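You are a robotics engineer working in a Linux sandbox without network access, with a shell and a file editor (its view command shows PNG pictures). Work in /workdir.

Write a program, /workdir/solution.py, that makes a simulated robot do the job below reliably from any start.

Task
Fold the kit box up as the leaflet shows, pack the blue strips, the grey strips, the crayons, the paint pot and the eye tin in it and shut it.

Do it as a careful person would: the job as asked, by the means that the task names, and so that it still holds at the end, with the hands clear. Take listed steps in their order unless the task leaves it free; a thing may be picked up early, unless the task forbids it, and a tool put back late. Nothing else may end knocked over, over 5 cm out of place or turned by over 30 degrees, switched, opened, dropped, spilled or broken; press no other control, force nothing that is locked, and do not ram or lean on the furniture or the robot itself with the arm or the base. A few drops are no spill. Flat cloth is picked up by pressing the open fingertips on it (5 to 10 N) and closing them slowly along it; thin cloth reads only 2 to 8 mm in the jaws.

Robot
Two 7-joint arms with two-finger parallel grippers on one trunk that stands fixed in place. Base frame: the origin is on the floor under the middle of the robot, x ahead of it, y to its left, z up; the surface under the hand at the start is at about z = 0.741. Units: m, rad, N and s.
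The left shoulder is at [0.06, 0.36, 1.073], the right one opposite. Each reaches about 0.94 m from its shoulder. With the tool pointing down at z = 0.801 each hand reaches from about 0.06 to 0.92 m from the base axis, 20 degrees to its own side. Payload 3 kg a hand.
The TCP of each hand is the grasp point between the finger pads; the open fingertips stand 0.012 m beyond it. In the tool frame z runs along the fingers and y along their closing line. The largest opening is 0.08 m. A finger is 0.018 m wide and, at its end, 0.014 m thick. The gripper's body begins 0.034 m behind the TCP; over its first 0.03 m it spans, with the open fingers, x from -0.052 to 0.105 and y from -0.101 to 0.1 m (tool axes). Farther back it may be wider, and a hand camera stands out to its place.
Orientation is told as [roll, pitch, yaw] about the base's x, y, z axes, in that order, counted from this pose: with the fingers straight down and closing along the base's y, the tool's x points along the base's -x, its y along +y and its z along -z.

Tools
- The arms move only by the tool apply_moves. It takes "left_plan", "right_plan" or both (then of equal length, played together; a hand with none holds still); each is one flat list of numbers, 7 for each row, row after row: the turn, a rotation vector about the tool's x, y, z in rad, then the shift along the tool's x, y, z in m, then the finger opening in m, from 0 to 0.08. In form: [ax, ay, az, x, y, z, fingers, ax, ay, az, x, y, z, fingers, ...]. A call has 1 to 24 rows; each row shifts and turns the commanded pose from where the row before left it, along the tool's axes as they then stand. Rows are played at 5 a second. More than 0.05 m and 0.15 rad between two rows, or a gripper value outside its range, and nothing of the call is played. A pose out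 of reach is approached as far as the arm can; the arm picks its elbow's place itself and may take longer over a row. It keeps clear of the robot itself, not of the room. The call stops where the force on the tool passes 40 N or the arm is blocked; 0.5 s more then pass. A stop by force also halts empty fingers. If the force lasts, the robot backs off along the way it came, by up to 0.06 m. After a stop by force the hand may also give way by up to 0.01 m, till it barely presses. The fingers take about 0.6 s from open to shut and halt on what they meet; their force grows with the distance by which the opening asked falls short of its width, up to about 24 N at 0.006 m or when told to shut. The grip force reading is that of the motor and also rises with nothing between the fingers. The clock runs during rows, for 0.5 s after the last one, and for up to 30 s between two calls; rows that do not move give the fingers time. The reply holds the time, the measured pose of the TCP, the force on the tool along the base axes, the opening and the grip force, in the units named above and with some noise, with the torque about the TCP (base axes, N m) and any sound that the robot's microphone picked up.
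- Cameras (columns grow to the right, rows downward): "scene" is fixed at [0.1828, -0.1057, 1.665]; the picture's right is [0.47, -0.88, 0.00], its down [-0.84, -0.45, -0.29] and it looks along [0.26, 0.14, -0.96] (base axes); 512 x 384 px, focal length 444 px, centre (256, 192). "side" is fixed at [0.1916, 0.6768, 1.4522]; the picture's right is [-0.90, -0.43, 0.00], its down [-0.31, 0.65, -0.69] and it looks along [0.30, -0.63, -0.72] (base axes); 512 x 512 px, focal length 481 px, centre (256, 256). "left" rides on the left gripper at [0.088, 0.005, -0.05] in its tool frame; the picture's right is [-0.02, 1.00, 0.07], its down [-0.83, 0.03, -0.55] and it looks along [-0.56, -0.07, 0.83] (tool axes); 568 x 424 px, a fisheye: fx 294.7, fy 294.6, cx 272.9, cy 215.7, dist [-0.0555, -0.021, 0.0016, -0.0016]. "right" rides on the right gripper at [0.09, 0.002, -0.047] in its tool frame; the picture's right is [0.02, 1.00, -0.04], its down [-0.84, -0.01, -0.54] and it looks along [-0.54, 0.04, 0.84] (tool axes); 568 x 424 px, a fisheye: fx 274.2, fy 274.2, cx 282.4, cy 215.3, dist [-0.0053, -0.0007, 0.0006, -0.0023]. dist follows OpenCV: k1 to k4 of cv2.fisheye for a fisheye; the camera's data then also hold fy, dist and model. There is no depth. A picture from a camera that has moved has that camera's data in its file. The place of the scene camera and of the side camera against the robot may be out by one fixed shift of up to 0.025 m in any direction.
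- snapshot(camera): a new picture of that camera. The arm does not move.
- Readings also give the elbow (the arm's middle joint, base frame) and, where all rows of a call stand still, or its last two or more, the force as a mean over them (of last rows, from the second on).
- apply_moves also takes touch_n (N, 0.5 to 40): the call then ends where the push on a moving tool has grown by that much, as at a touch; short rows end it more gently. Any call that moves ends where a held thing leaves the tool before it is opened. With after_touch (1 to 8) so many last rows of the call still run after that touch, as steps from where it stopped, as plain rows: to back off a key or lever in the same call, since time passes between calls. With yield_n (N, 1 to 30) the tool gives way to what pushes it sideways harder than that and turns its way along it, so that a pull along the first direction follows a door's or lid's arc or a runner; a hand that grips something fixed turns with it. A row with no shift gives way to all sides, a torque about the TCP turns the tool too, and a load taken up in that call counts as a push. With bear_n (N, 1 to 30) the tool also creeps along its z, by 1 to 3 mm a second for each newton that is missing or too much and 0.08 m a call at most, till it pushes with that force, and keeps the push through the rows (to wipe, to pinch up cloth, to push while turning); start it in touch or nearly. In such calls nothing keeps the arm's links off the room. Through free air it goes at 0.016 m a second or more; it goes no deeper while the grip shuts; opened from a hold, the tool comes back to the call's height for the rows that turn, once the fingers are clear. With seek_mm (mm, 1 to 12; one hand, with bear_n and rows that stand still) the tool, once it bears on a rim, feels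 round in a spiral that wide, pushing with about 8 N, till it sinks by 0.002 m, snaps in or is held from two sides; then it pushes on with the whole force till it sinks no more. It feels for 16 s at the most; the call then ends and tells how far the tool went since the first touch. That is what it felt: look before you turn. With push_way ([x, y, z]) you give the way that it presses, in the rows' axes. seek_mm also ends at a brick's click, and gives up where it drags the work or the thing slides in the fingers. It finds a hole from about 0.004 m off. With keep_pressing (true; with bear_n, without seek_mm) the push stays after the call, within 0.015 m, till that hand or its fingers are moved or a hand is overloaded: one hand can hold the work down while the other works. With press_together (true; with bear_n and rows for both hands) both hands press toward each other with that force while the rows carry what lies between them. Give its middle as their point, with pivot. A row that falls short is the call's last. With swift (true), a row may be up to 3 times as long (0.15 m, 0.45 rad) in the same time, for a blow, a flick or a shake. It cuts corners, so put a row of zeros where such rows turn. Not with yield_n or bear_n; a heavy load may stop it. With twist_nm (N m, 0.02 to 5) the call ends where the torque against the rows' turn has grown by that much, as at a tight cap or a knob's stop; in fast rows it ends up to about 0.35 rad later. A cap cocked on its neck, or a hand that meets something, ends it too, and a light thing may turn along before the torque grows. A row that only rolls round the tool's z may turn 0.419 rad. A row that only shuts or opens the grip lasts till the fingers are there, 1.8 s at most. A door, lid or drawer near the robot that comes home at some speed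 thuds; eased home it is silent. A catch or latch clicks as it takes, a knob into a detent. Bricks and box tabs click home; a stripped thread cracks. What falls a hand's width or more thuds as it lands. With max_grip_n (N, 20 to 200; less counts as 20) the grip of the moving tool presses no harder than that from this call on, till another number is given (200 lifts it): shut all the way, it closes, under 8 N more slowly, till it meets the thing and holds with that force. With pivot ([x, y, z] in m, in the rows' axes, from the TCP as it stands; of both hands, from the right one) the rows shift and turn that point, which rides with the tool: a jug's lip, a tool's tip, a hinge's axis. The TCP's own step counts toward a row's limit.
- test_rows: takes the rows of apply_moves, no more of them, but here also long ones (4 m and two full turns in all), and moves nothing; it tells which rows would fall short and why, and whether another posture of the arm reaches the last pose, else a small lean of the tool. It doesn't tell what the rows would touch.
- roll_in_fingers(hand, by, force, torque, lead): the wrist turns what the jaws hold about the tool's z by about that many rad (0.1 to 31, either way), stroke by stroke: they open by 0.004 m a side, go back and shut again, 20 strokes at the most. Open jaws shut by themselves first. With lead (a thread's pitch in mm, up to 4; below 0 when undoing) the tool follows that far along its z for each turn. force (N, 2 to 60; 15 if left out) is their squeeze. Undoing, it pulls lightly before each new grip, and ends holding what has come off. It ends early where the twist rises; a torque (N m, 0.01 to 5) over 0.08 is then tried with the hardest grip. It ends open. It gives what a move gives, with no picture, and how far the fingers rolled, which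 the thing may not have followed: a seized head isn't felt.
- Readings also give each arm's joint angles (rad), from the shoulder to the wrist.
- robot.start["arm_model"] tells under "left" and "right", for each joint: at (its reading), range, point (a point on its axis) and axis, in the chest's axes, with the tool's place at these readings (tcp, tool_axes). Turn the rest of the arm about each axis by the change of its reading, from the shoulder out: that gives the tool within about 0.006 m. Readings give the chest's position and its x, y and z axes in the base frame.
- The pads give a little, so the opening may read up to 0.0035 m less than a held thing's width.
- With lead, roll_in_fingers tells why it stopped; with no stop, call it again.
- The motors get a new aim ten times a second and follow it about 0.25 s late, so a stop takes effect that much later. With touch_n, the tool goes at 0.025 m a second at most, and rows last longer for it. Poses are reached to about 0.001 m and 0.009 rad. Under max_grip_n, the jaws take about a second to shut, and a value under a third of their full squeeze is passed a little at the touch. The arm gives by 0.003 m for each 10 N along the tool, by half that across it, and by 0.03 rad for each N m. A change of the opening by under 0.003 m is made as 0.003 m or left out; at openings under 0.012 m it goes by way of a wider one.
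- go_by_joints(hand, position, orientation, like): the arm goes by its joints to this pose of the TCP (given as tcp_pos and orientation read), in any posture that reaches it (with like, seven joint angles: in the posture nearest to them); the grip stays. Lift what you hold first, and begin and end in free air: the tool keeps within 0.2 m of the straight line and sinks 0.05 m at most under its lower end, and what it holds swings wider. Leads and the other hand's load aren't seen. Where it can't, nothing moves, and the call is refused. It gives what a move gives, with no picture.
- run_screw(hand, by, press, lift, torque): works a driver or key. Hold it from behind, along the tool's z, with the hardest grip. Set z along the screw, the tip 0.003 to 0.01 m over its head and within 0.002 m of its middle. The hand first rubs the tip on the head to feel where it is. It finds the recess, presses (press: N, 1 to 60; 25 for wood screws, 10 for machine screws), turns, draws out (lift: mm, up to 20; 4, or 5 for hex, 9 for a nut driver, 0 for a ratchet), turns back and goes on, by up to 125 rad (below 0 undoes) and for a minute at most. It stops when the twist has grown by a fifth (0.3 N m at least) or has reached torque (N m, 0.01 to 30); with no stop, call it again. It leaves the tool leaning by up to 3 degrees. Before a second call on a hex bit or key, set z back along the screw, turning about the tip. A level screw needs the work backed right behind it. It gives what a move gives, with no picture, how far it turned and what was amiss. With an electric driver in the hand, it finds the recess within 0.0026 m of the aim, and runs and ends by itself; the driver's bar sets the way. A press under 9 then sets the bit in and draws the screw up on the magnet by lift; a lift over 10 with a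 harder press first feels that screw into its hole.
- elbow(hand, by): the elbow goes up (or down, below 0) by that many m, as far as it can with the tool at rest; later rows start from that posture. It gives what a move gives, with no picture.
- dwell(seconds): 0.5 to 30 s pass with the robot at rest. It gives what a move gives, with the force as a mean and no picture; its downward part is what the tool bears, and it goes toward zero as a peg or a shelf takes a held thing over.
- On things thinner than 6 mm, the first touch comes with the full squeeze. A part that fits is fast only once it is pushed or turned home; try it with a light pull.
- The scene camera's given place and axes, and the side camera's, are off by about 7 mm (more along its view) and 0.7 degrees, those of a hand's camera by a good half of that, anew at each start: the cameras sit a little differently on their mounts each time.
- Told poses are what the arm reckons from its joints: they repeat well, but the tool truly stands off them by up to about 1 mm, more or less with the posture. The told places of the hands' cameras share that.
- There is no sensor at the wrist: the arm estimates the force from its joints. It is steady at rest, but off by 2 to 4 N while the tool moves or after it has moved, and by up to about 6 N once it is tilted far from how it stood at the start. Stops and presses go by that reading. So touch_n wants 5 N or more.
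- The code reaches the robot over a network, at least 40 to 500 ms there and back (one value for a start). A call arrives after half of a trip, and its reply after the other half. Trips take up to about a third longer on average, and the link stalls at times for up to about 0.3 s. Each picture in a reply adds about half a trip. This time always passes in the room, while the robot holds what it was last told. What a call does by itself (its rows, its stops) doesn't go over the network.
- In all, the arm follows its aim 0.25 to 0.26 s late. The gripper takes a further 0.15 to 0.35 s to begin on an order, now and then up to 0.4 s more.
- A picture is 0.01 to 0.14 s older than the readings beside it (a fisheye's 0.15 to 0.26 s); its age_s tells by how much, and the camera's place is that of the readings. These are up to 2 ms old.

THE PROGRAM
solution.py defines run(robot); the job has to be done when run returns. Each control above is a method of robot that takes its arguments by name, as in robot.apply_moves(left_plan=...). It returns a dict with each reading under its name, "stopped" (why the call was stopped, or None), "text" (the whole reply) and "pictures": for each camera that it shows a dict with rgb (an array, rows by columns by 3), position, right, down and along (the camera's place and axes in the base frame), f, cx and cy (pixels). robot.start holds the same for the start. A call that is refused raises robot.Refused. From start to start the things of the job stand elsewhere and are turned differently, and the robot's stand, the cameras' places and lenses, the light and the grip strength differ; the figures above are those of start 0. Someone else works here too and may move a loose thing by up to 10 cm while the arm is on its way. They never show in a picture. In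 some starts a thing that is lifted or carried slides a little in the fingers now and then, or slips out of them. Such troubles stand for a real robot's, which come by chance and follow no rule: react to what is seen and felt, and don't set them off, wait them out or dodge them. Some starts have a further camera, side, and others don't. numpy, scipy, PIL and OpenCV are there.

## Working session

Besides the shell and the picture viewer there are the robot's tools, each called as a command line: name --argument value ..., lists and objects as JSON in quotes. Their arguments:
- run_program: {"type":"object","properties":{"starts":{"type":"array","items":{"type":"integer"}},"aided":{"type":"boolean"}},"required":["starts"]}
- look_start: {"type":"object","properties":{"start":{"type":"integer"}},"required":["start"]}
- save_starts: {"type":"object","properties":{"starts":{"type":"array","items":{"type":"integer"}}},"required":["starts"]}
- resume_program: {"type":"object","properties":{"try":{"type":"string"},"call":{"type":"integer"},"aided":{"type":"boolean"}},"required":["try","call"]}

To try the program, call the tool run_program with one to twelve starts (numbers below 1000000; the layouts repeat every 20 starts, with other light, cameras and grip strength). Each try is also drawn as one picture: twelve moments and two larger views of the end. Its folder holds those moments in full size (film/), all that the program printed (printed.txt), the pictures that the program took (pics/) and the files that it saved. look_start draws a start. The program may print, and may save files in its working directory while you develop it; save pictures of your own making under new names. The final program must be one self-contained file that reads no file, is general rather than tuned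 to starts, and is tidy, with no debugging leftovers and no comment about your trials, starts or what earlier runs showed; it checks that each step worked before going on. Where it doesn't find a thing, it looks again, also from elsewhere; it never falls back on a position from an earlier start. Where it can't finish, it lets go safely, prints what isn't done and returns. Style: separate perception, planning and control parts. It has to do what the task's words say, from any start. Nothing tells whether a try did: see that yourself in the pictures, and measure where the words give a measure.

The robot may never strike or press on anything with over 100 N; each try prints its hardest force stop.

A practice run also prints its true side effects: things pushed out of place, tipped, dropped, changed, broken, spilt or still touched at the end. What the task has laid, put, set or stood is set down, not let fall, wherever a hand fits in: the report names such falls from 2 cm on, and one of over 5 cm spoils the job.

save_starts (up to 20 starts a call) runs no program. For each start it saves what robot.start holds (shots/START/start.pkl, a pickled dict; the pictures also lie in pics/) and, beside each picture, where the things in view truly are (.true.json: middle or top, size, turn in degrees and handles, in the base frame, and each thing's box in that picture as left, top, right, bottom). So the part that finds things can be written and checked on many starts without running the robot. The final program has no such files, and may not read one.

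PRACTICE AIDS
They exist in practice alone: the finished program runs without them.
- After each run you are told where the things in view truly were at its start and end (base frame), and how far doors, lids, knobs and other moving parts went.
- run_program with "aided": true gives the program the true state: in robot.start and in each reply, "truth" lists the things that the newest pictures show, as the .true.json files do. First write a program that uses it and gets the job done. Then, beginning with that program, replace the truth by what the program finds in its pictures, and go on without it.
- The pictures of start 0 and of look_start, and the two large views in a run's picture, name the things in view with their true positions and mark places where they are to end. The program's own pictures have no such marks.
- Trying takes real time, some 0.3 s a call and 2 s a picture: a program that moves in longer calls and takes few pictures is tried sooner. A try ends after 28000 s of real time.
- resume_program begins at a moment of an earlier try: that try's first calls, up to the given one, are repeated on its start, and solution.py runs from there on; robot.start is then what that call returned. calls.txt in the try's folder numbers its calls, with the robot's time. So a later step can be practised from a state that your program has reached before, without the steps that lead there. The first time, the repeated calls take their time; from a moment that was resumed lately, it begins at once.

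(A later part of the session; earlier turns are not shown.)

```bash
cd /workdir && cat src/4_planning.py src/6_control.py
```

```text
# ------------------------------------------------------------------ planning

TIP = vec(0, 0, 12)  # between the fingertips, in the tool's axes
NOSE = vec(-9, 0, 12)  # the fingertips' edge that faces away from the camera
HEEL = vec(9, 0, 12)  # their edge that faces it
FINGER = 14.0  # a fingertip's thickness
OVER_WALLS = 62.0  # this height just clears the box's walls
HOVER = 80.0  # fingertips at this height pass well over them


@dataclass(frozen=True)
class Aim:
    """A hand's pose: the tool's `point` is at `place`. No `opening` leaves the jaws as they are."""
    place: np.ndarray
    axes: np.ndarray
    opening: float = None
    point: np.ndarray = field(default_factory=TIP.copy)

    def shifted(self, shift):
        return replace(self, place=np.add(self.place, shift))

    def at_height(self, z):
        return replace(self, place=vec(*self.place[:2], z))

    def opened(self, opening):
        return replace(self, opening=opening)


def waiting_for(aims):
    """For each hand's aim, a pose above it and toward that hand's end of the box."""
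    return {hand: Aim((aim.place[0] / 2, aim.place[1] + 110 * OWN_END[hand], 125), aim.axes)
            for hand, aim in aims.items()}


def looking_down_at(x, y, z):
    """The right hand with its camera nearly over that place."""
    return Aim((x, y + 60, z + 165), attitude(90, 18, 90), 80)


OWN_END = {LEFT: 1, RIGHT: -1}
TABLE_ABOUT = 741.0
OVERVIEW = {LEFT: Aim((440, 230, 300), attitude(0, 18)), RIGHT: Aim((440, -130, 300), attitude(0, 18))}
ROUND_THE_BLANK = [{LEFT: Aim((-20, 190, 130), attitude(0)), RIGHT: Aim((-30, -130, 150), attitude(0))},
                   {LEFT: Aim((0, 170, 170), attitude(90)), RIGHT: Aim((10, -150, 110), attitude(180))},
                   {LEFT: Aim((0, 230, 120), attitude(-90)), RIGHT: Aim((0, -110, 120), attitude(90))}]
OVER_TRAY = {LEFT: Aim((0, 250, 125), attitude(-90)), RIGHT: Aim((0, -50, 145), attitude(90))}
OVER_LID = {**OVER_TRAY, LEFT: Aim((0, 270, 125), attitude(90))}
BY_OPEN_BOX = {LEFT: Aim((0, 330, 210), attitude(-90, 20, 90)), RIGHT: Aim((0, -5, 150), attitude(90))}
BY_SHUT_BOX = {LEFT: Aim((0, 160, 110), attitude(-90)), RIGHT: Aim((0, -140, 110), attitude(90))}


def viewpoints(box):
    """The poses and the cameras from which to measure the box as it is folded now."""
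    if box.fold("lid") > 80:
        return BY_SHUT_BOX, HANDS
    if box.fold("back wall") > 0:
        return BY_OPEN_BOX, [RIGHT]
    return OVER_LID if box.fold("inner wall") > 80 else OVER_TRAY, HANDS


Room = namedtuple("Room", "clear carried left_near right_far")

TRAY_ROOM = Room(clear=[(-165, 165, -150, 310), (-90, 90, -208, 0), (0, 226, 25, 100)],
                 carried=[(-142, -62, 0), (-100, 130, 0), (-60, 267, 0)],
                 left_near=[(-8, 110, 0), (0, 205, 0)], right_far=[(125, -125, 0), (70, -40, 0), (-122, 125, 0)])
LID_ROOM = Room(clear=[(-90, 90, -120, 345), (0, 214, 195, 270)],
                carried=[(-130, 186, 0), (-90, -76, 0)],
                left_near=[], right_far=[(-140, 186, 0)])
PACK_ROOM = Room(clear=[(-110, 130, -212, 0), (-110, 165, -130, 400)],
                 carried=[(-125, -76, 0), (-125, 76, 0)],
                 left_near=[(-20, 50, 0)], right_far=[(45, 30, 0)])


def best_frame(table, room, shoulders, now):
    """A place for the box that gives both hands the room and the reach which a stage needs."""
    best = np.inf, now
    for yaw in range(-14, 15, 2):
        axes = turn("z", yaw)
        origins = level_grid(420, 560, 60, 330, now.origin[2], 5).reshape(-1, 1, 3)
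        cost = 0.3 * yaw ** 2 + 0.002 * ((origins[:, 0] - now.origin) ** 2).sum(1)
        x, y, _ = np.moveaxis((table.obstacles - origins) @ axes, 2, 0)
        for x0, x1, y0, y1 in room.clear:
            depth = np.minimum.reduce([x - x0, x1 - x, y - y0, y1 - y]).max(1, initial=-99)
            cost += 10 * np.maximum(depth, 0) ** 2 + 0.2 * np.maximum(depth + 15, 0) ** 2
        carried, left, right = (origins + np.reshape(points, (-1, 3)) @ axes.T for points in room[1:])
        cost += 0.5 * (np.maximum(table.overhang(carried), 0) ** 2).sum(1)
        cost += 0.2 * (np.maximum(390 - np.linalg.norm((left - shoulders[LEFT])[..., :2], axis=2), 0) ** 2).sum(1)
        cost += 0.2 * (np.maximum(np.linalg.norm((right - shoulders[RIGHT])[..., :2], axis=2) - 740, 0) ** 2).sum(1)
        if cost.min() < best[0]:
            best = cost.min(), Frame(origins[cost.argmin(), 0], yaw)
    return best[1]


ELBOW_OUT = {LEFT: 42, RIGHT: -30}


def elbow_out_posture(model, hand, tcp, axes):
    """Joint angles for a pose in the chest's axes, with the elbow swung away from the other arm."""
    points, spins = 1000 * np.array(model["point"]), unit(np.array(model["axis"]))

    def misses(joints):
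        bent, origin, places = np.eye(3), np.zeros(3), []
        for point, bend in zip(points, Rotation.from_rotvec(spins * (joints - model["at"])[:, None]).as_matrix()):
            places.append(bent @ point + origin)
            bent, origin = bent @ bend, origin + bent @ (point - bend @ point)
        elbow, reach = places[3] - places[0], unit(places[4] - places[0])
        aside = unit(np.cross(UP, reach))
        swivel = np.degrees(np.arctan2(elbow @ aside, elbow @ np.cross(reach, aside)))
        twist = Rotation.from_matrix(bent @ np.transpose(model["tool_axes"]) @ axes.T).as_rotvec()
        return np.r_[bent @ model["tcp"] * 1000 + origin - tcp, 300 * twist, 0.1 * (swivel - ELBOW_OUT[hand])]

    low, high = np.transpose(model["range"])
    low[1] = 0  # the shoulder is not to flip over
    tries = [optimize.least_squares(misses, [0, 0.7, 0.9, 2.1, -0.7, 0.9, wrist], bounds=(low + 0.1, high - 0.1),
                                    max_nfev=60) for wrist in (-2.5, 0.8)]
    return min(tries, key=lambda result: result.cost).x


# ------------------------------------------------------------------- control

class Arms:
    """Moves the hands along aims that are given in `frame`, and takes their pictures."""

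    def __init__(self, robot):
        self.robot, self.reply = robot, robot.start
        self.model = robot.start["arm_model"]
        self.chest = 1000 * np.array(robot.start["chest position"])
        self.shoulders = {hand: self.chest + 1000 * np.array(self.model[hand]["point"][0]) for hand in HANDS}
        self.frame = Frame(vec(0, 0, 0))
        self.sent = {hand: self.measured(hand) for hand in HANDS}
        self.opening = {hand: min(self.width(hand), 80) for hand in HANDS}
        self.mounts, self.gains = {}, {}

    def reset_cameras(self):
        for camera in HANDS:
            self.mounts[camera], self.gains[camera] = np.zeros(len(MOUNT_DOUBT)), 1

    def measured(self, hand):
        axes = Rotation.from_euler("xyz", self.reply[f"{hand}_orientation"]).as_matrix() @ FINGERS_DOWN
        return 1000 * np.array(self.reply[f"{hand}_tcp_pos"]), axes

    def at(self, hand, point=TIP):
        """Where the hand is."""
        tcp, axes = self.measured(hand)
        return Aim(self.frame.from_base(tcp + axes @ point), self.frame.axes.T @ axes, None, point)

    def aim(self, hand, point=TIP):
        """Where the hand has been told to be."""
        tcp, axes = self.sent[hand]
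        return Aim(self.frame.from_base(tcp + axes @ point), self.frame.axes.T @ axes, None, point)

    def force(self, hand):
        return self.reply[f"{hand}_force"] @ self.frame.axes

    def width(self, hand):
        return 1000 * self.reply[f"{hand}_grip_width"]

    def in_base(self, aim):
        axes = self.frame.axes @ aim.axes
        return self.frame.to_base(aim.place) - axes @ aim.point, axes

    def from_base(self, aim):
        return replace(aim, place=self.frame.from_base(aim.place), axes=self.frame.axes.T @ aim.axes)

    def play(self, ways, step=30.0, **options):
        """Play equally long lists of aims, one for each hand; return why that stopped early, if it did."""
        rows = {hand: [] for hand in ways}
        for aims in zip(*ways.values()):
            legs = {}
            for hand, aim in zip(ways, aims):
                (tcp, axes), goal = self.sent[hand], self.in_base(aim)
                legs[hand] = axes, Rotation.from_matrix(axes.T @ goal[1]).as_rotvec(), goal[0] - tcp
                self.sent[hand] = goal
                if aim.opening is not None:
                    self.opening[hand] = np.clip(aim.opening, 0, 80)
            count = 1 + int(max(max(np.linalg.norm(twist) / 0.123, np.linalg.norm(shift) / (step + 1e-3))
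                                for _, twist, shift in legs.values()))
            for hand, (axes, twist, shift) in legs.items():
                for k in range(count):
                    stride = shift / count @ axes @ Rotation.from_rotvec(twist * k / count).as_matrix()
                    rows[hand].append([*twist / count, *stride / 1000, self.opening[hand] / 1000])
        for first in range(0, len(rows[hand]), 24):
            plans = {f"{hand}_plan": np.ravel(rows[hand][first:first + 24]).tolist() for hand in ways}
            self.reply = self.robot.apply_moves(**plans, **options)
            if self.reply["stopped"]:
                break
        if self.reply["stopped"] or "bear_n" in options:
            self.sent.update({hand: self.measured(hand) for hand in ways})
        return self.reply["stopped"]

    def miss(self, hand):
        return np.linalg.norm(self.at(hand).place - self.aim(hand).place)

    def move_both(self, ways, step=30.0, slack=4.0):
        """Follow the aims against little resistance, and make sure of arriving."""
        for _ in range(3):
            stopped = check(self.play(ways, step))
            misses = {hand: self.miss(hand) for hand in ways}
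            for hand in ways:
                if np.linalg.norm(self.force(hand)) < 9:
                    self.sent[hand] = blend(self.sent[hand], self.measured(hand), 1 if misses[hand] > 1.5 else 0.4)
            if max(misses.values()) < slack and not stopped:
                return
            ways = {hand: aims[-1:] for hand, aims in ways.items()}
        raise Trouble("a hand did not get to where it was sent")

    def move(self, hand, *aims, **options):
        self.move_both({hand: aims}, **options)

    def push(self, hand, aim, step=4.0):
        """Go to an aim against card that may hold the hand short of it."""
        for _ in range(3):
            if not check(self.play({hand: [aim]}, step)):
                return

    def shift(self, hand, shift, **options):
        self.move(hand, self.aim(hand).shifted(shift), **options)

    def swing(self, hand, aim):
        """Go through free air by the joints, ending with the elbow out."""
        tcp, axes = self.in_base(aim)
        like = elbow_out_posture(self.model[hand], hand, tcp - self.chest, axes)
        try:
            self.reply = self.robot.go_by_joints(
                hand=hand, position=(tcp / 1000).tolist(), like=like.tolist(),
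                orientation=Rotation.from_matrix(axes @ FINGERS_DOWN).as_euler("xyz").tolist())
            self.sent[hand] = self.measured(hand)
        except self.robot.Refused:
            self.move(hand, aim)

    def touch(self, hand, shift, step=1.0, force=5):
        """Feel the way along `shift`; tell whether the hand met something."""
        return bool(self.play({hand: [self.aim(hand).shifted(shift)]}, step, touch_n=force))

    def lower(self, hand, aim):
        """Go to an aim slowly, and stop at anything in the way."""
        if self.play({hand: [aim]}, 5, touch_n=10):
            raise Trouble("something is in the hand's way")
        if self.miss(hand) > 4:
            self.move(hand, aim, step=5)

    def ease_off(self, hand, shift, opening=None):
        """Move a hand from where it is, whether or not that gets stopped."""
        self.play({hand: [self.at(hand).shifted(shift).opened(opening)]}, 12)
        self.sent[hand] = self.measured(hand)

    def press(self, hand, aims, way, force, **options):
        """Follow the aims while pushing along `way` with that force."""
        check(self.play({hand: aims}, bear_n=force, push_way=(way @ aims[0].axes).tolist(), **options))

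    def wait(self, seconds):
        self.reply = self.robot.dwell(seconds=seconds)

    def views(self, *cameras):
        self.wait(0.5)
        solids = {hand: hand_solids(*self.measured(hand), self.width(hand)) for hand in HANDS}
        return [View(camera, self.robot.snapshot(camera=camera)["pictures"][camera],
                     solids[camera][:-2] + solids[other_hand(camera)], self.mounts[camera], self.gains[camera])
                for camera in cameras]


def check(stopped):
    """Any stop of a move means trouble, except one for card that slides out from between the fingers."""
    if stopped and "left the tool" not in stopped:
        raise Trouble(stopped)
    return stopped


def other_hand(hand):
    return LEFT if hand == RIGHT else RIGHT


def blend(pose, other, share):
    twist = Rotation.from_matrix(pose[1].T @ other[1]).as_rotvec()
    return pose[0] + share * (other[0] - pose[0]), pose[1] @ Rotation.from_rotvec(share * twist).as_matrix()
```

```bash
cd /workdir && cat src/5_moves.py
```

```text
def on_blank(yaw):
    """Where the hands press to drag a blank that lies at this yaw, with all fingertips off its creases."""
    askew = np.clip(yaw / 37, 0, 1)
    return {LEFT: Aim((38 * askew, 200 - 30 * askew ** 2, 0), attitude(-yaw), 20),
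            RIGHT: Aim((-30 * askew, 29 * cos(yaw) - 100, 0), attitude(-yaw), 44)}


# A flap is bent to `overfold` for some `seconds`, so that it springs back to about `rest`.
Flap = namedtuple("Flap", "hand root length yaw lean_aside holder overfold seconds rest")

_ON_LID = Aim((42, 256, 3), attitude(-90, 22, 90), 46)
_BY_LID_CREASE = Aim((-10, 150, 3), attitude(90, 20, -90), 60)
FLAPS = {
    "near side": Flap(RIGHT, (-HALF_X, -62), WALL, 90, 0, Aim((62, 24, 0), attitude(0), 80), 151, 20, 87.5),
    "far side": Flap(LEFT, (HALF_X, 62), WALL, -90, 0, Aim((-58, -24, 0), attitude(180), 80), 151, 20, 87.5),
    "near wing": Flap(RIGHT, (-LID_HALF, 184), 39, 90, 12, _ON_LID, 160, 3, 91),
    "far wing": Flap(LEFT, (LID_HALF, 233), 39, -90, 0, _BY_LID_CREASE, 160, 3, 91),
    "tuck": Flap(LEFT, (30, 267), 38.5, 0, 0, _BY_LID_CREASE, 122, 0, 61),
}
SIDES, LID_FLAPS = ("near side", "far side"), ("near wing", "far wing", "tuck")
FRONT = "front wall", "wall top", "inner wall"


class FlapPlan:
    """How a shut finger's outer face takes a flap by its rim and folds it over."""

    def __init__(self, name):
        self.flap, self.out = FLAPS[name], PANELS[name].outward
        self.root = vec(*self.flap.root, 0)
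        self.axes = attitude(self.flap.yaw)
        self.point = TIP - FINGER * self.out @ self.axes

    def rim(self, angle):
        """The flap's lower outer edge, from the root."""
        length, half = self.flap.length, CARD / 2
        return (self.out * (length * cos(angle) + half * sin(angle))
                + UP * (half + length * sin(angle) - half * cos(angle)))

    def beside(self, angle, gap):
        aim = Aim(self.root + self.rim(angle) + gap * self.out, self.axes, 0, self.point)
        return aim.at_height(max(aim.place[2] - 8, 1.5))

    def lifting(self, touching, angles):
        return [touching.shifted(self.rim(angle) - self.rim(angles[0])) for angle in angles]

    def pushing(self, angle):
        lean = np.interp(angle, (40, 80, 150, 165), (0, 22, 22, 0))
        slope = max(angle, 90 - lean)
        below_rim = np.interp(angle, (32, 80), (6, 10)) * (self.out * cos(slope) + UP * sin(slope))
        aside = turn("x", np.interp(angle, (40, 80), (0, self.flap.lean_aside)))
        axes = aside @ attitude(self.flap.yaw, lean, bearing(self.out))
        return Aim(self.root + self.rim(angle) - below_rim, axes, 0, self.point)

    def leaving(self, overfold):
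        clear = replace(self.pushing(95), axes=turn("x", self.flap.lean_aside) @ self.axes).shifted(18 * self.out)
        return [self.pushing(angle) for angle in np.linspace(overfold, 95, 6)] + [clear, clear.at_height(HOVER)]


Ear = namedtuple("Ear", "hand yaw holder")

ON_BACK_WALL = Aim((-12, 110, 0), attitude(0), 80)
EARS = {
    "far back ear": Ear(LEFT, -90, Aim((0, -110, 0), attitude(180), 80)),
    "near back ear": Ear(RIGHT, 90, _ON_LID),
    "far front ear": Ear(RIGHT, 90, ON_BACK_WALL),
    "near front ear": Ear(RIGHT, 90, ON_BACK_WALL),
}


def ear_plan(name, side_fold, pinch=16):
    """Aims that sweep an ear inward, pinch it toward its side wall, and leave again.

    After a front ear the side is pushed upright, or the ear's corner would stand in the inner wall's way.
    """
    across, along = PANELS[PANELS[name].parent].outward, PANELS[name].outward
    wall = HALF_X + 40 * cos(np.clip(side_fold, 70, 100))

    def aim(inward, beyond, z, opening):
        return Aim(across * (wall - inward) + along * (73 + beyond) + z * UP, attitude(EARS[name].yaw), opening)

    squeezed = wall - 86 + pinch / 2
    sweep = [aim(*at, 0) for at in ((-38, 52, 23), (-10, 52, 23), (8, 46, 24), (19, 33, 29), (16, 22, 35), (12, 16, 37))]
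    sweep += [aim(12, 16, 37, 50)] * 2 + [aim(12, -5, 37, 50), aim(squeezed, -30, 37, 50)]
    leave = [aim(squeezed, -30, 37, 50)] * 3 + [aim(12, -5, 37, 50), aim(12, 24, 37, 50)]
    if "front" in name:
        leave += [aim(32, 24, 37, 80)] * 3 + [aim(32, -15, 37, 80)] + [aim(wall - 41.5, -15, 37, 80)] * 3
    return sweep, [aim(squeezed, -30, 37, pinch)] * 6, leave + [leave[-1].shifted(5 * across).at_height(HOVER)]


class FrontPlan:
    """How the open right hand lifts the front wall by the inner wall's rim, and rolls that over."""
    OPENING, ASTRIDE = 62, attitude(180, 15)
    FIRST, SECOND = (NOSE + vec(0, side * (62 / 2 + FINGER), 0) for side in (1, -1))

    @staticmethod
    def rim(angle):
        return 55 * vec(0, 1 - cos(angle), sin(angle))

    def finger(self, point, place, yaw, roll):
        return Aim(place, turn("y", roll) @ attitude(yaw), self.OPENING, point)

    def before_rim(self):
        return self.finger(self.FIRST, (-45, -185, 0), 87, -0.4)

    def lifting(self, start):
        """The first finger lifts the rim by friction, so that the second gets under it."""
        angles = [0] * 6 + list(np.cumsum(np.linspace(1, 2.6, 8)))
        aims = [self.finger(self.FIRST, start + self.rim(a), 87, -0.4 + 6.4 * a / angles[-1]) for a in angles]
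        aims += [self.finger(self.FIRST, aims[-1].place, yaw, 6) for yaw in (88.5, 90)]
        second = aims[-1].place + aims[-1].axes @ (self.SECOND - self.FIRST)
        aims += [self.finger(self.SECOND, second, yaw, 6) for yaw in (91.5, 93)]
        return aims + [self.finger(self.SECOND, second + self.rim(a) - self.rim(angles[-1]), 93 + k, 6 - k)
                       for k, a in enumerate((17, 20, 23, 26))]

    def raising(self):
        middle = TIP - vec(0, (self.OPENING + FINGER) / 2, 0)
        return [self.finger(middle, (42, -HALF_Y - out - 9 * abs(sin(yaw)) - 7 * abs(cos(yaw)), z), yaw, 0)
                for out, z, yaw in ((86, 27, 100), (78, 41, 110), (66, 55, 125), (48, 68, 150), (35, 74, 165),
                                    (22, 77, 180), (-5, 77, 180), (-26, 73, 180))]

    def reaching_over(self):
        return [Aim((52, -75, 70), self.ASTRIDE, 56), Aim((51, -63, 66), self.ASTRIDE, 40),
                Aim((49, -65.5, 58), self.ASTRIDE, 40)]

    def raising_again(self):
        """For a wall that has sprung out with its creases bent: the outer finger pushes, the inner one keeps high."""
        return [Aim((48, y, z), turn("x", tilt) @ self.ASTRIDE, opening, TIP + vec(0, opening / 2, 0))
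                for y, z, tilt, opening in ((-134, 28, 25, 80), (-112, 28, 29, 80), (-92, 33, 33, 80),
                                            (-80, 38, 35, 80), (-80, 38, 35, 56), (-80, 39, 33, 56),
                                            (-80, 40, 25, 46), (-81, 43, 12, 40))]

    def rolling(self):
        """The inner finger draws outward as it bends the inner wall down, to keep the front wall off the ears."""
        return [Aim(place, self.ASTRIDE, opening) for *place, opening in (
            (45, -66, 44, 40), (44, -66, 40, 36.5), (43, -66.5, 36, 33), (41, -68, 32, 29.5), (40, -69.5, 28, 26),
            (40, -71, 25, 22.5))]

    def tucking(self):
        """The inner finger takes a new hold near the tabs; pushed from higher up, they jam on the floor."""
        return [Aim((40, y, z), self.ASTRIDE, opening) for y, z, opening in (
            (-66, 22, 32), (-66.5, 13, 32), (-68.5, 13, 28), (-70.5, 13, 24), (-72, 13, 20), (-72.5, 13, 16))]


def on_front_wall(z, opening):
    return Aim((0, -73, z), attitude(180), opening)


def behind_lid(y, z, lean, x=0):
    return Aim((x, y, z), attitude(-90, lean, 90), 66, NOSE)


def tipped(aim, angle):
    """An aim that moves with the tray as that tips forward over its front edge."""
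    edge = vec(0, -78, 0)
    return replace(aim, place=edge + turn("x", angle) @ (aim.place - edge), axes=turn("x", angle) @ aim.axes)


def under_lid(tip, slope, lean, x=0):
    """The left fingertips far out under the lid, which rises at `slope` from the tipped tray."""
    _, y, z = tipped(behind_lid(HALF_Y, CARD / 2, 0), tip).place
    return behind_lid(y + 165 * cos(slope), z + 165 * sin(slope), lean, x)


def on_lid(fold, distance, above=CARD / 2):
    """y and z of a point of the lid, with the back wall upright."""
    return (HALF_Y - distance * sin(fold) + above * cos(fold),
            WALL + CARD / 2 + distance * cos(fold) + above * sin(fold))


def astride_lid(fold, yaw=0, roll=8):
    """The left hand with one finger on the lid and, at yaw 0, the other behind the back wall."""
    return Aim((-22 - 7 * sin(yaw), *on_lid(fold, 66 - 7 * cos(yaw))),
               turn("x", fold - 90) @ turn("z", yaw) @ turn("x", -roll) @ FINGERS_DOWN, 66, TIP - vec(0, 33, 0))


def against_tuck(lid_fold, tuck_fold):
    """The right fingertips on the tuck's outer face."""
    slope, distance = tuck_fold + lid_fold - 90, np.interp(tuck_fold, (55, 108), (31, 26))
    y, z = on_lid(lid_fold, LID_LENGTH, 0)
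    place = (-15, y + 2 - distance * cos(slope) - CARD / 2 * sin(slope), z - distance * sin(slope) + CARD / 2 * cos(slope))
    return Aim(place, attitude(90, 33, -90), 60, NOSE)




Grasp = namedtuple("Grasp", "aim leeway")


def tip_depth(thing):
    """How far the fingertips reach below a thing's top."""
    return min(thing.size[2] - 6, 18)


def plan_grasp(thing, obstacles):
    """The grasp, in the base frame, that keeps the fingers best clear of the obstacle points."""
    if KINDS[thing.name].round:
        options = [(yaw, 0, abs(yaw - 110) / 100) for yaw in range(20, 200, 10)]
    else:
        options = [(100 + wrap(thing.yaw - 100, 180), along, abs(along) / 8)
                   for along in np.linspace(-1, 1, 27) * (thing.size[0] / 2 - 14)]
    grasps = []
    for yaw, along, awkward in options:
        axes = turn("z", yaw)
        place = thing.top + axes @ (along, 0, -tip_depth(thing))
        x, y, z = ((obstacles - place) @ axes).T
        gap = np.abs(y) - thing.size[1] / 2 - np.interp(z, (18, 37, 43, 46), (FINGER, 26, 26, 80))
        beside = (z > -2) & (np.abs(x) < np.where(z < 43, 12, 34))
        left, right = (gap[beside & (side * y > 0)].min(initial=14) for side in (1, -1))
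        aim = Aim(place + axes[:, 1] * (left - right) / 4, attitude(yaw), thing.size[1] + (left + right) / 2)
        grasps.append((min(left, right, 9) - awkward, Grasp(aim, min(left, right))))
    return max(grasps, key=lambda rated: rated[0])[1]


def freeing_shift(thing, obstacles):
    """The short slide over the table that best makes room for the fingers without meeting an obstacle point."""
    nearest = KDTree(obstacles[:, :2]).query

    def rating(shift):
        clearance = min(nearest((thing.rim() + share * shift)[:, :2])[0].min() for share in (0.25, 0.5, 0.75, 1))
        leeway = plan_grasp(replace(thing, top=thing.top + shift), obstacles).leeway
        return 5 * min(clearance, 4) + min(leeway, 9) - np.linalg.norm(shift) / 20

    return max((length * turn("z", thing.yaw + angle)[:, 0] for length in (10, 35) for angle in range(0, 360, 45)),
               key=rating)


STRIPS_FROM, STRIPS_APART, ELBOW_ROOM = -66, 24, 18


def slot(thing, strips):
    """Where the middle of a thing's top is set down in the box, and the hand's yaw there.

    The bundles of strips lie side by side and carry the crayons and the tin; the pot stands beside them.
    The first bundle is set down ELBOW_ROOM short of its place, which the fingers need at the wall.
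    """
    (length, width, height), (_, strip_width, strip_height) = thing.size, strips.size
    x, y, below, yaw = {
        "blue strips": (STRIPS_FROM + ELBOW_ROOM + width / 2, 1.5, 0, 90),
        "grey strips": (STRIPS_FROM + strip_width + STRIPS_APART + width / 2, 1.5, 0, 90),
        "crayons": (STRIPS_FROM + length / 2, -45 + width / 2, strip_height, 180),
        "paint pot": (46, 20, 0, 180),
        "eye tin": (STRIPS_FROM + strip_width + STRIPS_APART / 2, 32, strip_height, 90),
    }[thing.name]
    return vec(x, y, CARD + below + height), yaw


def lies_inside(thing, box):
    """Whether the thing lies in the box clear of the lid, its wings and its tuck."""
    x, y, z = box.frame.from_base(thing.rim()).T
    return np.abs(x).max() < 74 and y.min() > -64 and y.max() < 73 and z.max() < 54
```

```bash
cd /workdir && cat src/2_perception.py; cat mk; cat dev/prog.py | head -80
```

```text
# ---------------------------------------------------------------- perception

CONTRAST = 0.05  # a clear step in greenness between card and table
BACKDROP = 300  # how far the table is trusted to reach behind the box
MOUNT_DOUBT = [4, 4, 8, 0.4, 0.4, 0.4, 0.4]  # of a camera's shift, turn and blur


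class View:
    """One picture of a hand camera, with the hands that may stand in its way."""

    def __init__(self, camera, picture, hands, mount, gain):
        self.camera, self.picture, self.hands, self.mount = camera, picture, hands, mount
        self.rgb = np.asarray(picture["rgb"], np.float32)
        red, green, blue = np.moveaxis(np.log(cv2.GaussianBlur(self.rgb, (0, 0), 0.7) + 8), 2, 0)
        light = cv2.GaussianBlur(self.rgb, (0, 0), 1).max(2)
        self.burnt = np.clip((light - 238) / 12, 0, 1)  # overexposed pixels lose their hue; they count as card
        self.brightness, self.brownness = green, red - 1.3 * blue
        self.greenness = gain * (green - 0.65 * red - 0.35 * blue) - 0.07 * self.burnt
        self.greenness[cv2.erode(light, np.ones((5, 5), np.uint8)) < 22] = np.nan
        self.told_axes = np.stack([picture[k] for k in ("right", "down", "along")], 1)

    @property
    def eye(self):
        return 1000 * np.asarray(self.picture["position"]) + self.told_axes @ self.mount[:3]

    @property
    def axes(self):
        return self.told_axes @ Rotation.from_rotvec(np.radians(self.mount[3:6])).as_matrix()

    def project(self, points):
        lens = self.picture
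        x, y, z = np.moveaxis((points - self.eye) @ self.axes, -1, 0)
        radius = np.hypot(x, y) + 1e-9
        angle = np.arctan2(radius, z)
        if lens.get("model") == "fisheye":
            spread = angle * np.polyval([*lens["dist"][::-1], 1], angle ** 2)
        else:
            spread = np.tan(angle)
        scale = np.where(angle < 1.3, spread, 10) / radius
        return lens["cx"] + lens["f"] * scale * x - 0.5, lens["cy"] + lens.get("fy", lens["f"]) * scale * y - 0.5

    def sample(self, image, points):
        """The image's values at a 2-D array of points in space; NaN out of sight."""
        if not points.size:
            return np.zeros(points.shape[:-1] + image.shape[2:])
        columns, rows = (a.astype(np.float32) for a in self.project(points))
        return cv2.remap(image, columns, rows, cv2.INTER_LINEAR, borderValue=(np.nan,) * 3)


def silhouette(view, box):
    """Points where the box's outline should show against the table, their outward normals and their panels."""
    eye, parts = view.eye, []
    for name, (axes, origin) in box.placements().items():
        points, directions = RIMS[name][0] @ axes.T + origin, RIMS[name][1] @ axes.T
        across = np.cross(unit(points - eye), directions)
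        broadside = np.linalg.norm(across, axis=1) > 0.35
        for normals in (unit(across[broadside]), -unit(across[broadside])):
            face = np.sign(normals @ axes[:, 2])[:, None] * axes[:, 2] * CARD / 2
            parts.append((points[broadside] + face, normals, np.full(len(normals), name, object)))
    points, normals, names = (np.concatenate(part) for part in zip(*parts))
    solids = box.solids()

    def cardness(rays):
        """0 for the table, 2 for card, and 1 for an outer face that takes on the table's hue."""
        distances, undersides = trace(solids, eye, rays)
        return 2 * np.isfinite(distances) - (undersides[:, 2] < 0.5)

    free = np.isfinite(view.sample(view.greenness, np.stack([points - 4 * normals, points + 4 * normals]))).all(0)
    rays, heights = points - eye, points[:, 2] - box.frame.origin[2]
    free &= heights * np.hypot(*rays.T[:2]) < -BACKDROP * rays[:, 2]
    for margin in (0.6, 3, 6):
        inside, outside = rays[free] - 0.6 * normals[free], rays[free] + margin * normals[free]
        free[free] = (cardness(outside) < cardness(inside)) & ~rays_hit(view.hands, eye, outside)
    return points[free], normals[free], names[free]


def edge_offsets(view, points, normals, reach):
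    """How far along each normal the card gives way to the table, how clearly (0 to 1), and the glare there.

    Blur lets the brighter side of an edge look larger, in proportion to that glare.
    """
    offsets = np.linspace(-reach - 2, reach + 2, 49)
    pitch = offsets[1] - offsets[0]
    lines = points[:, None] + offsets[:, None] * normals[:, None]
    beside = unit(np.cross(normals, points - view.eye))[:, None]
    profile = np.mean([view.sample(view.greenness, lines + k * beside) for k in (-1.3, 0, 1.3)], 0)
    slope = np.nan_to_num(ndimage.gaussian_filter1d(profile, 0.8 / pitch, axis=1, order=1, mode="nearest"))
    peak = offsets[np.where(np.abs(offsets) <= reach, slope, -1).argmax(1)]
    step = slope * (np.abs(offsets - peak[:, None]) <= 2)
    weight = np.maximum(step, 0) ** 2 + 1e-12
    clearness = np.clip(step.sum(1) / CONTRAST * 2 - 0.7, 0, 1) * np.isfinite(profile).all(1)
    inside, outside = view.sample(view.brightness, points + (peak + [[-3], [3]])[..., None] * normals)
    glare = np.nan_to_num(inside - outside) * np.linalg.norm(points - view.eye, axis=1) / view.picture["f"]
    return (weight * offsets).sum(1) / weight.sum(1) - (1 + view.mount[6]) * glare, clearness, glare


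def search_box(views, box, span, swing, pitch):
    """The pose on a grid round the box's last one that best puts card inside and table outside."""
    steps = np.arange(-span, span + 0.1, pitch)
    shifts = np.array([(x, y, 0) for x in steps for y in steps])
    yaws = np.arange(-swing, swing + 0.1, pitch / 2.5)
    score = np.zeros((len(yaws), len(shifts))) - 1e-3 * np.linalg.norm(shifts, axis=1)
    for view in views:
        points, normals, _ = (part[::3] for part in silhouette(view, box))
        for row, yaw in enumerate(yaws):
            outside, inside = (
                view.sample(view.greenness, box.frame.origin + shifts[:, None]
                            + (points + side * normals - box.frame.origin) @ turn("z", yaw).T)
                for side in (pitch, -pitch))
            score[row] += np.nansum(np.clip((outside - inside) / (1.5 * CONTRAST), -1, 1), 1)
    row, column = np.unravel_index(score.argmax(), score.shape)
    return box.moved(shifts[column], yaws[row])


Fit = namedtuple("Fit", "box agreeing share doubt")


def fit_box(views, box, creases=(), height=False, mounts=False, reaches=(5, 3, 2, 2)):
    """Fit the box's outline to the pictures by robust least squares.

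    Free are its place and yaw, the folds of `creases` and, on request, the
    table's height and the cameras' mounts (which are corrected in place).
    """
    mount_of = {view.camera: view.mount for view in views} if mounts else {}
    sigma = np.r_[20, 20, 20 if height else 1e-4, 10, [8] * len(creases), MOUNT_DOUBT * len(mount_of)]
    total = np.concatenate([np.zeros(4 + len(creases)), *mount_of.values()])
    for reach in reaches:
        rows, misses, clearness = [np.zeros((0, len(sigma)))], [[]], [[]]
        where, visible = box.placements(), 1
        for view in views:
            points, normals, names = silhouette(view, box)
            if not len(points):
                continue
            columns = [normals, np.radians(np.cross(points - box.frame.origin, normals) @ UP)]
            for crease in creases:
                (axes, origin), (point, axis) = where[crease], crease_line(crease)
                lever = np.cross(points - origin - axes @ point, normals) @ (axes @ axis)
                columns.append(np.radians(lever) * [hangs_on(name, crease) for name in names])
            offset, clear, glare = edge_offsets(view, points, normals, reach)
            mounting = np.c_[-normals @ view.axes, np.radians(np.cross(normals, points - view.eye)) @ view.axes, glare]
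            columns += [mounting * (camera == view.camera) for camera in mount_of]
            rows.append(np.column_stack(columns))
            misses.append(offset)
            clearness.append(clear)
            visible += np.sum(view.sample(view.burnt, points[None] + 4 * normals) < 0.5)
        rows, misses, clearness = (np.concatenate(part) for part in (rows, misses, clearness))
        change = np.zeros(len(sigma))
        for scale in np.geomspace(reach, 0.2 * reach, 6):
            weight = clearness / (1 + ((misses - rows @ change) / scale) ** 2) ** 2
            normal = rows.T @ (rows * weight[:, None]) + np.diag(sigma ** -2)
            change = np.linalg.solve(normal, rows.T @ (weight * misses) - total / sigma ** 2)
        total += change
        box = box.moved(change[:3], change[3])
        box = box.folded({name: box.fold(name) + by for name, by in zip(creases, change[4:])})
        for mount, by in zip(mount_of.values(), change[4 + len(creases):].reshape(-1, len(MOUNT_DOUBT))):
            mount += by
    agreeing = int(np.sum((clearness > 0.3) & (np.abs(misses - rows @ change) < 1)))
    doubt = dict(zip(("x", "y", "z", "yaw", *creases), np.sqrt(np.diag(np.linalg.inv(normal)))))
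    return Fit(box, agreeing, agreeing / visible, doubt)


def astride_outline(view, box, distance):
    """Pairs of points, that far outside and inside the box's outline."""
    points, normals, _ = silhouette(view, box)
    return np.stack([points + distance * normals, points - distance * normals])


def colour_gain(view, box):
    """The factor that gives a camera with pale colours the usual contrast between card and table."""
    pairs = astride_outline(view, box, 7)
    steps = np.subtract(*view.sample(view.greenness, pairs))[view.sample(view.burnt, pairs).max(0) == 0]
    return 1 / np.clip(np.nanmedian(steps) / (1.3 * CONTRAST), 0.5, 1) if len(steps) > 30 else 1


def table_threshold(view, box):
    """The greenness that parts the table from card and paper in this picture, taken round the box."""
    pairs = astride_outline(view, box, 5)
    outside, inside = view.sample(view.greenness, pairs)
    seen = outside - inside > CONTRAST / 2
    contrast = np.where(view.sample(view.burnt, pairs)[1] > 0, CONTRAST, outside - inside)
    return np.median(outside[seen]) - np.median(contrast[seen]) / 2 if seen.sum() >= 10 else np.nan


def judge_folds(views, box, choices):
    """The box with that choice of folds which the pictures bear out best."""
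    thresholds = [table_threshold(view, box) for view in views]

    def evidence(folds):
        total = -0.01 * sum(abs(angle - box.fold(name)) for name, angle in folds.items())
        for view, threshold in zip(views, thresholds):
            outside, inside = view.sample(view.greenness, astride_outline(view, box.folded(folds), 2.5))
            step = np.clip((outside - inside) / CONTRAST, -1, 1)
            total += np.nansum(step) - 2 * np.sum((inside > threshold) & (step < 0.4))
        return total

    return box.folded(max(choices, key=evidence))


def ear_fold(views, box, name):
    """How far an ear of an upright side is folded, by the brown line of its cut upper edge."""
    edge = np.linspace(*np.c_[PANELS[name].outline[1:3], [CARD / 2] * 2], 30)[8:]
    across = edge + np.arange(-8, 9)[:, None, None] * UP

    def ridge(angle):
        axes, origin = box.folded({name: angle}).placements()[name]
        profiles = np.array([view.sample(view.brownness, origin + across @ axes.T).mean(1) for view in views])
        beside = np.maximum(profiles[:, :4].min(1), profiles[:, -4:].min(1))
        return np.nansum(np.maximum(profiles[:, 7:10].mean(1) - beside, 0))

    return max(range(-24, 130, 2), key=lambda angle: ridge(angle) - abs(angle - box.fold(name)) / 1400)


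def find_box(views, box, unsure):
    """Find the box at or round its last pose, and measure the `unsure` folds, each among its given angles."""
    def settled(guess):
        guess = fit_box(views, guess, reaches=(8, 4)).box
        for name, angles in unsure.items():
            guess = judge_folds(views, guess, [{name: angle} for angle in angles])
        return fit_box(views, guess, list(unsure), reaches=(8, 5, 3, 2))

    fit = settled(box)
    for grid in ((15, 5, 5), (120, 16, 8)):
        elsewhere = search_box(views, box, *grid)
        if fit.box.frame.is_off(elsewhere.frame, 5, 3):
            other = settled(elsewhere)
            if other.agreeing > 1.2 * fit.agreeing + 10:
                fit = other
    if fit.agreeing < 30 or fit.share < 0.25:
        raise Trouble("the box is not to be seen")
    return fit.box


def level_grid(x0, x1, y0, y1, z, pitch):
    x, y = np.meshgrid(np.arange(x0, x1, pitch), np.arange(y0, y1, pitch), indexing="ij")
    return np.stack([x, y, np.full(x.shape, z)], -1).astype(float)


class Table:
    """The table's near edge, and the outlines of what stands on it besides the box."""

    def __init__(self, views, box):
        z = box.frame.origin[2]
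        self.edge, self.slope = max(((edge, slope) for edge in range(220, 370, 4) for slope in np.arange(-0.2, 0.2, 0.01)),
                                    key=lambda line: self.step_across(views, *line, z))
        grid, votes = level_grid(200, 800, -400, 640, z, 4), []
        for view in views:
            green = view.sample(cv2.blur(view.greenness, (3, 3)), grid) - table_threshold(view, box)
            brown, usual = (view.sample(view.brownness, points) for points in (grid, astride_outline(view, box, 7)))
            hidden = rays_hit(view.hands, view.eye, (grid - view.eye).reshape(-1, 3)).reshape(green.shape)
            seen = np.isfinite(green) & ~hidden & (view.sample(view.burnt, grid) < 0.1)
            bare = (green > 0) & (green < 2 * CONTRAST) & (np.abs(brown - np.nanmedian(usual)) < 0.45)
            votes.append(seen * np.where(bare, -1.5, 1))
        blank = rays_hit(box.solids(), view.eye, (grid - view.eye).reshape(-1, 3)).reshape(green.shape)
        taken = ndimage.binary_opening((sum(votes) > 0) & ~blank & (self.overhang(grid) < -15), np.ones((7, 7)))
        self.obstacles = grid[taken & ~ndimage.binary_erosion(taken)]

    @staticmethod
    def step_across(views, edge, slope, z):
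        pairs = vec(*([(edge + slope * y + side, y, z) for y in range(-300, 600, 20)] for side in (6, -6)))
        return sum(np.nansum(np.clip(np.subtract(*view.sample(view.greenness, pairs)) / CONTRAST, -1, 1))
                   for view in views)

    def overhang(self, points):
        return self.edge + self.slope * points[..., 1] - points[..., 0]


#!/usr/bin/env python3
"""mk [until=NAME] [RUN STEP] | mk final"""
import sys,glob,base64,zlib,pickle
a=sys.argv[1:]; src=''.join(open(f).read() for f in sorted(glob.glob('/workdir/src/[0-9]_*.py')))
if a!=['final']:
    until=[x[6:] for x in a if x.startswith('until=')]; a=[x for x in a if '=' not in x]; state=None
    if a:
        d=sorted(glob.glob('/workdir/runs/'+a[0]+'*'))[-1]; b=open(f'{d}/state{int(a[1]):02d}.pkl','rb').read()
        st=pickle.loads(b); state=base64.b64encode(zlib.compress(b)).decode(); print('resume',d.split('/')[-1],'call',st['n'],st['name'])
    src+=open('/workdir/dev/hooks.py').read()+f'STATE = {state!r}\nUNTIL = {(until or [None])[0]!r}\n'
    for x in sys.argv[1:]:
        if x.startswith('with='): src+=open('/workdir/dev/'+x[5:]+'.py').read()
compile(src,'s','exec'); open('/workdir/solution.py','w').write(src)
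import symtable,builtins,re
def walk(t):
    yield t
    for c in t.get_children(): yield from walk(c)
top=symtable.symtable(src,'s','exec'); defined={s.get_name() for s in top.get_symbols() if s.is_assigned() or s.is_imported() or s.is_namespace()}|set(dir(builtins))
used={s.get_name() for t in walk(top) for s in t.get_symbols() if s.is_global() and s.is_referenced()}
if used-defined: print('UNDEFINED',used-defined)
if a==['final']: print('unused',defined-used-set(dir(builtins))-{'run'},[m for m in re.findall(r'    def (\w+)',src) if len(re.findall(r'\b'+m+r'\b',src))<2], 'long',[i+1 for i,l in enumerate(src.split('\n')) if len(l)>120])
import glob,sys,types
src=''.join(open(f).read() for f in sorted(glob.glob('/workdir/src/[0-9]_*.py')))
exec(compile(src,'/tmp/prog_all.py','exec')); open('/tmp/prog_all.py','w').write(src)
np.set_printoptions(suppress=True,linewidth=200,precision=2)
import pickle
def load_look(path,mounts=None,gains=None):
    d=pickle.load(open(path,'rb'))
    d['V']=[View(c,dict(p,rgb=cv2.imdecode(p['rgb'],1)),h,m if mounts is None else mounts[c],(gains or d.get('gains') or {}).get(c,1)) for c,p,h,m in d['views']]
    for k in ('box','true'):
        if d[k]: d[k]=Box(Frame(d[k][0],d[k][1]),d[k][2])
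    return d
def rundir(r): return sorted(glob.glob('/workdir/runs/'+r+('' if 'start' in r else '*')))[-1]
def looks(r): return sorted(glob.glob(rundir(r)+'/look*.pkl'))
def draw(v,box,reach=3,gain=0,scale=1):
    im=cv2.resize(np.ascontiguousarray(v.rgb[...,::-1]).astype(np.uint8),None,fx=scale,fy=scale,interpolation=cv2.INTER_CUBIC); P,N,_=silhouette(v,box)
    if len(P):
        o,c,_=edge_offsets(v,P,N,reach); a=(np.stack(v.project(P),1)+.5)*scale; b=(np.stack(v.project(P+N*o[:,None]*gain),1)+.5)*scale
        for p,q,oo,cc in zip(a,b,o,c):
            col=(255,0,0) if cc<.3 else (0,255,0) if abs(oo)<1 else (0,0,255)
            cv2.circle(im,tuple(p.astype(int).tolist()),1,col,-1)
            if gain and cc>.3: cv2.line(im,tuple(p.astype(int).tolist()),tuple(q.astype(int).tolist()),col)
    return im
def mont(ims,k=3,path='/tmp/a.png'):
    h=max(i.shape[0] for i in ims); w=max(i.shape[1] for i in ims); ims=[cv2.copyMakeBorder(i,0,h-i.shape[0],0,w-i.shape[1],0) for i in ims]
    k=min(k,len(ims)); ims+=[ims[0]*0]*(-len(ims)%k); cv2.imwrite(path,np.vstack([np.hstack(ims[i:i+k]) for i in range(0,len(ims),k)]))
def shot(s):
    import json
    S=pickle.load(open(f'/workdir/shots/{s}/start.pkl','rb')); T={}
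    for f in glob.glob(f'/workdir/shots/{s}/pics/*.true.json'):
        j=json.load(open(f))
        for t in (j if isinstance(j,list) else j['things']): T[t['name']]=t
    t=T['kit box']; box=Box(Frame(np.array(t['centre'])*1000-(0,0,1.5),t['yaw']))
    so={h:hand_solids(1000*np.array(S[h+'_tcp_pos']),Rotation.from_euler('xyz',S[h+'_orientation']).as_matrix()@FINGERS_DOWN,80) for h in HANDS}
    return [View(h,S['pictures'][h],so[h][:-2]+so[other_hand(h)],np.zeros(len(MOUNT_DOUBT)),1) for h in HANDS],box,T
```

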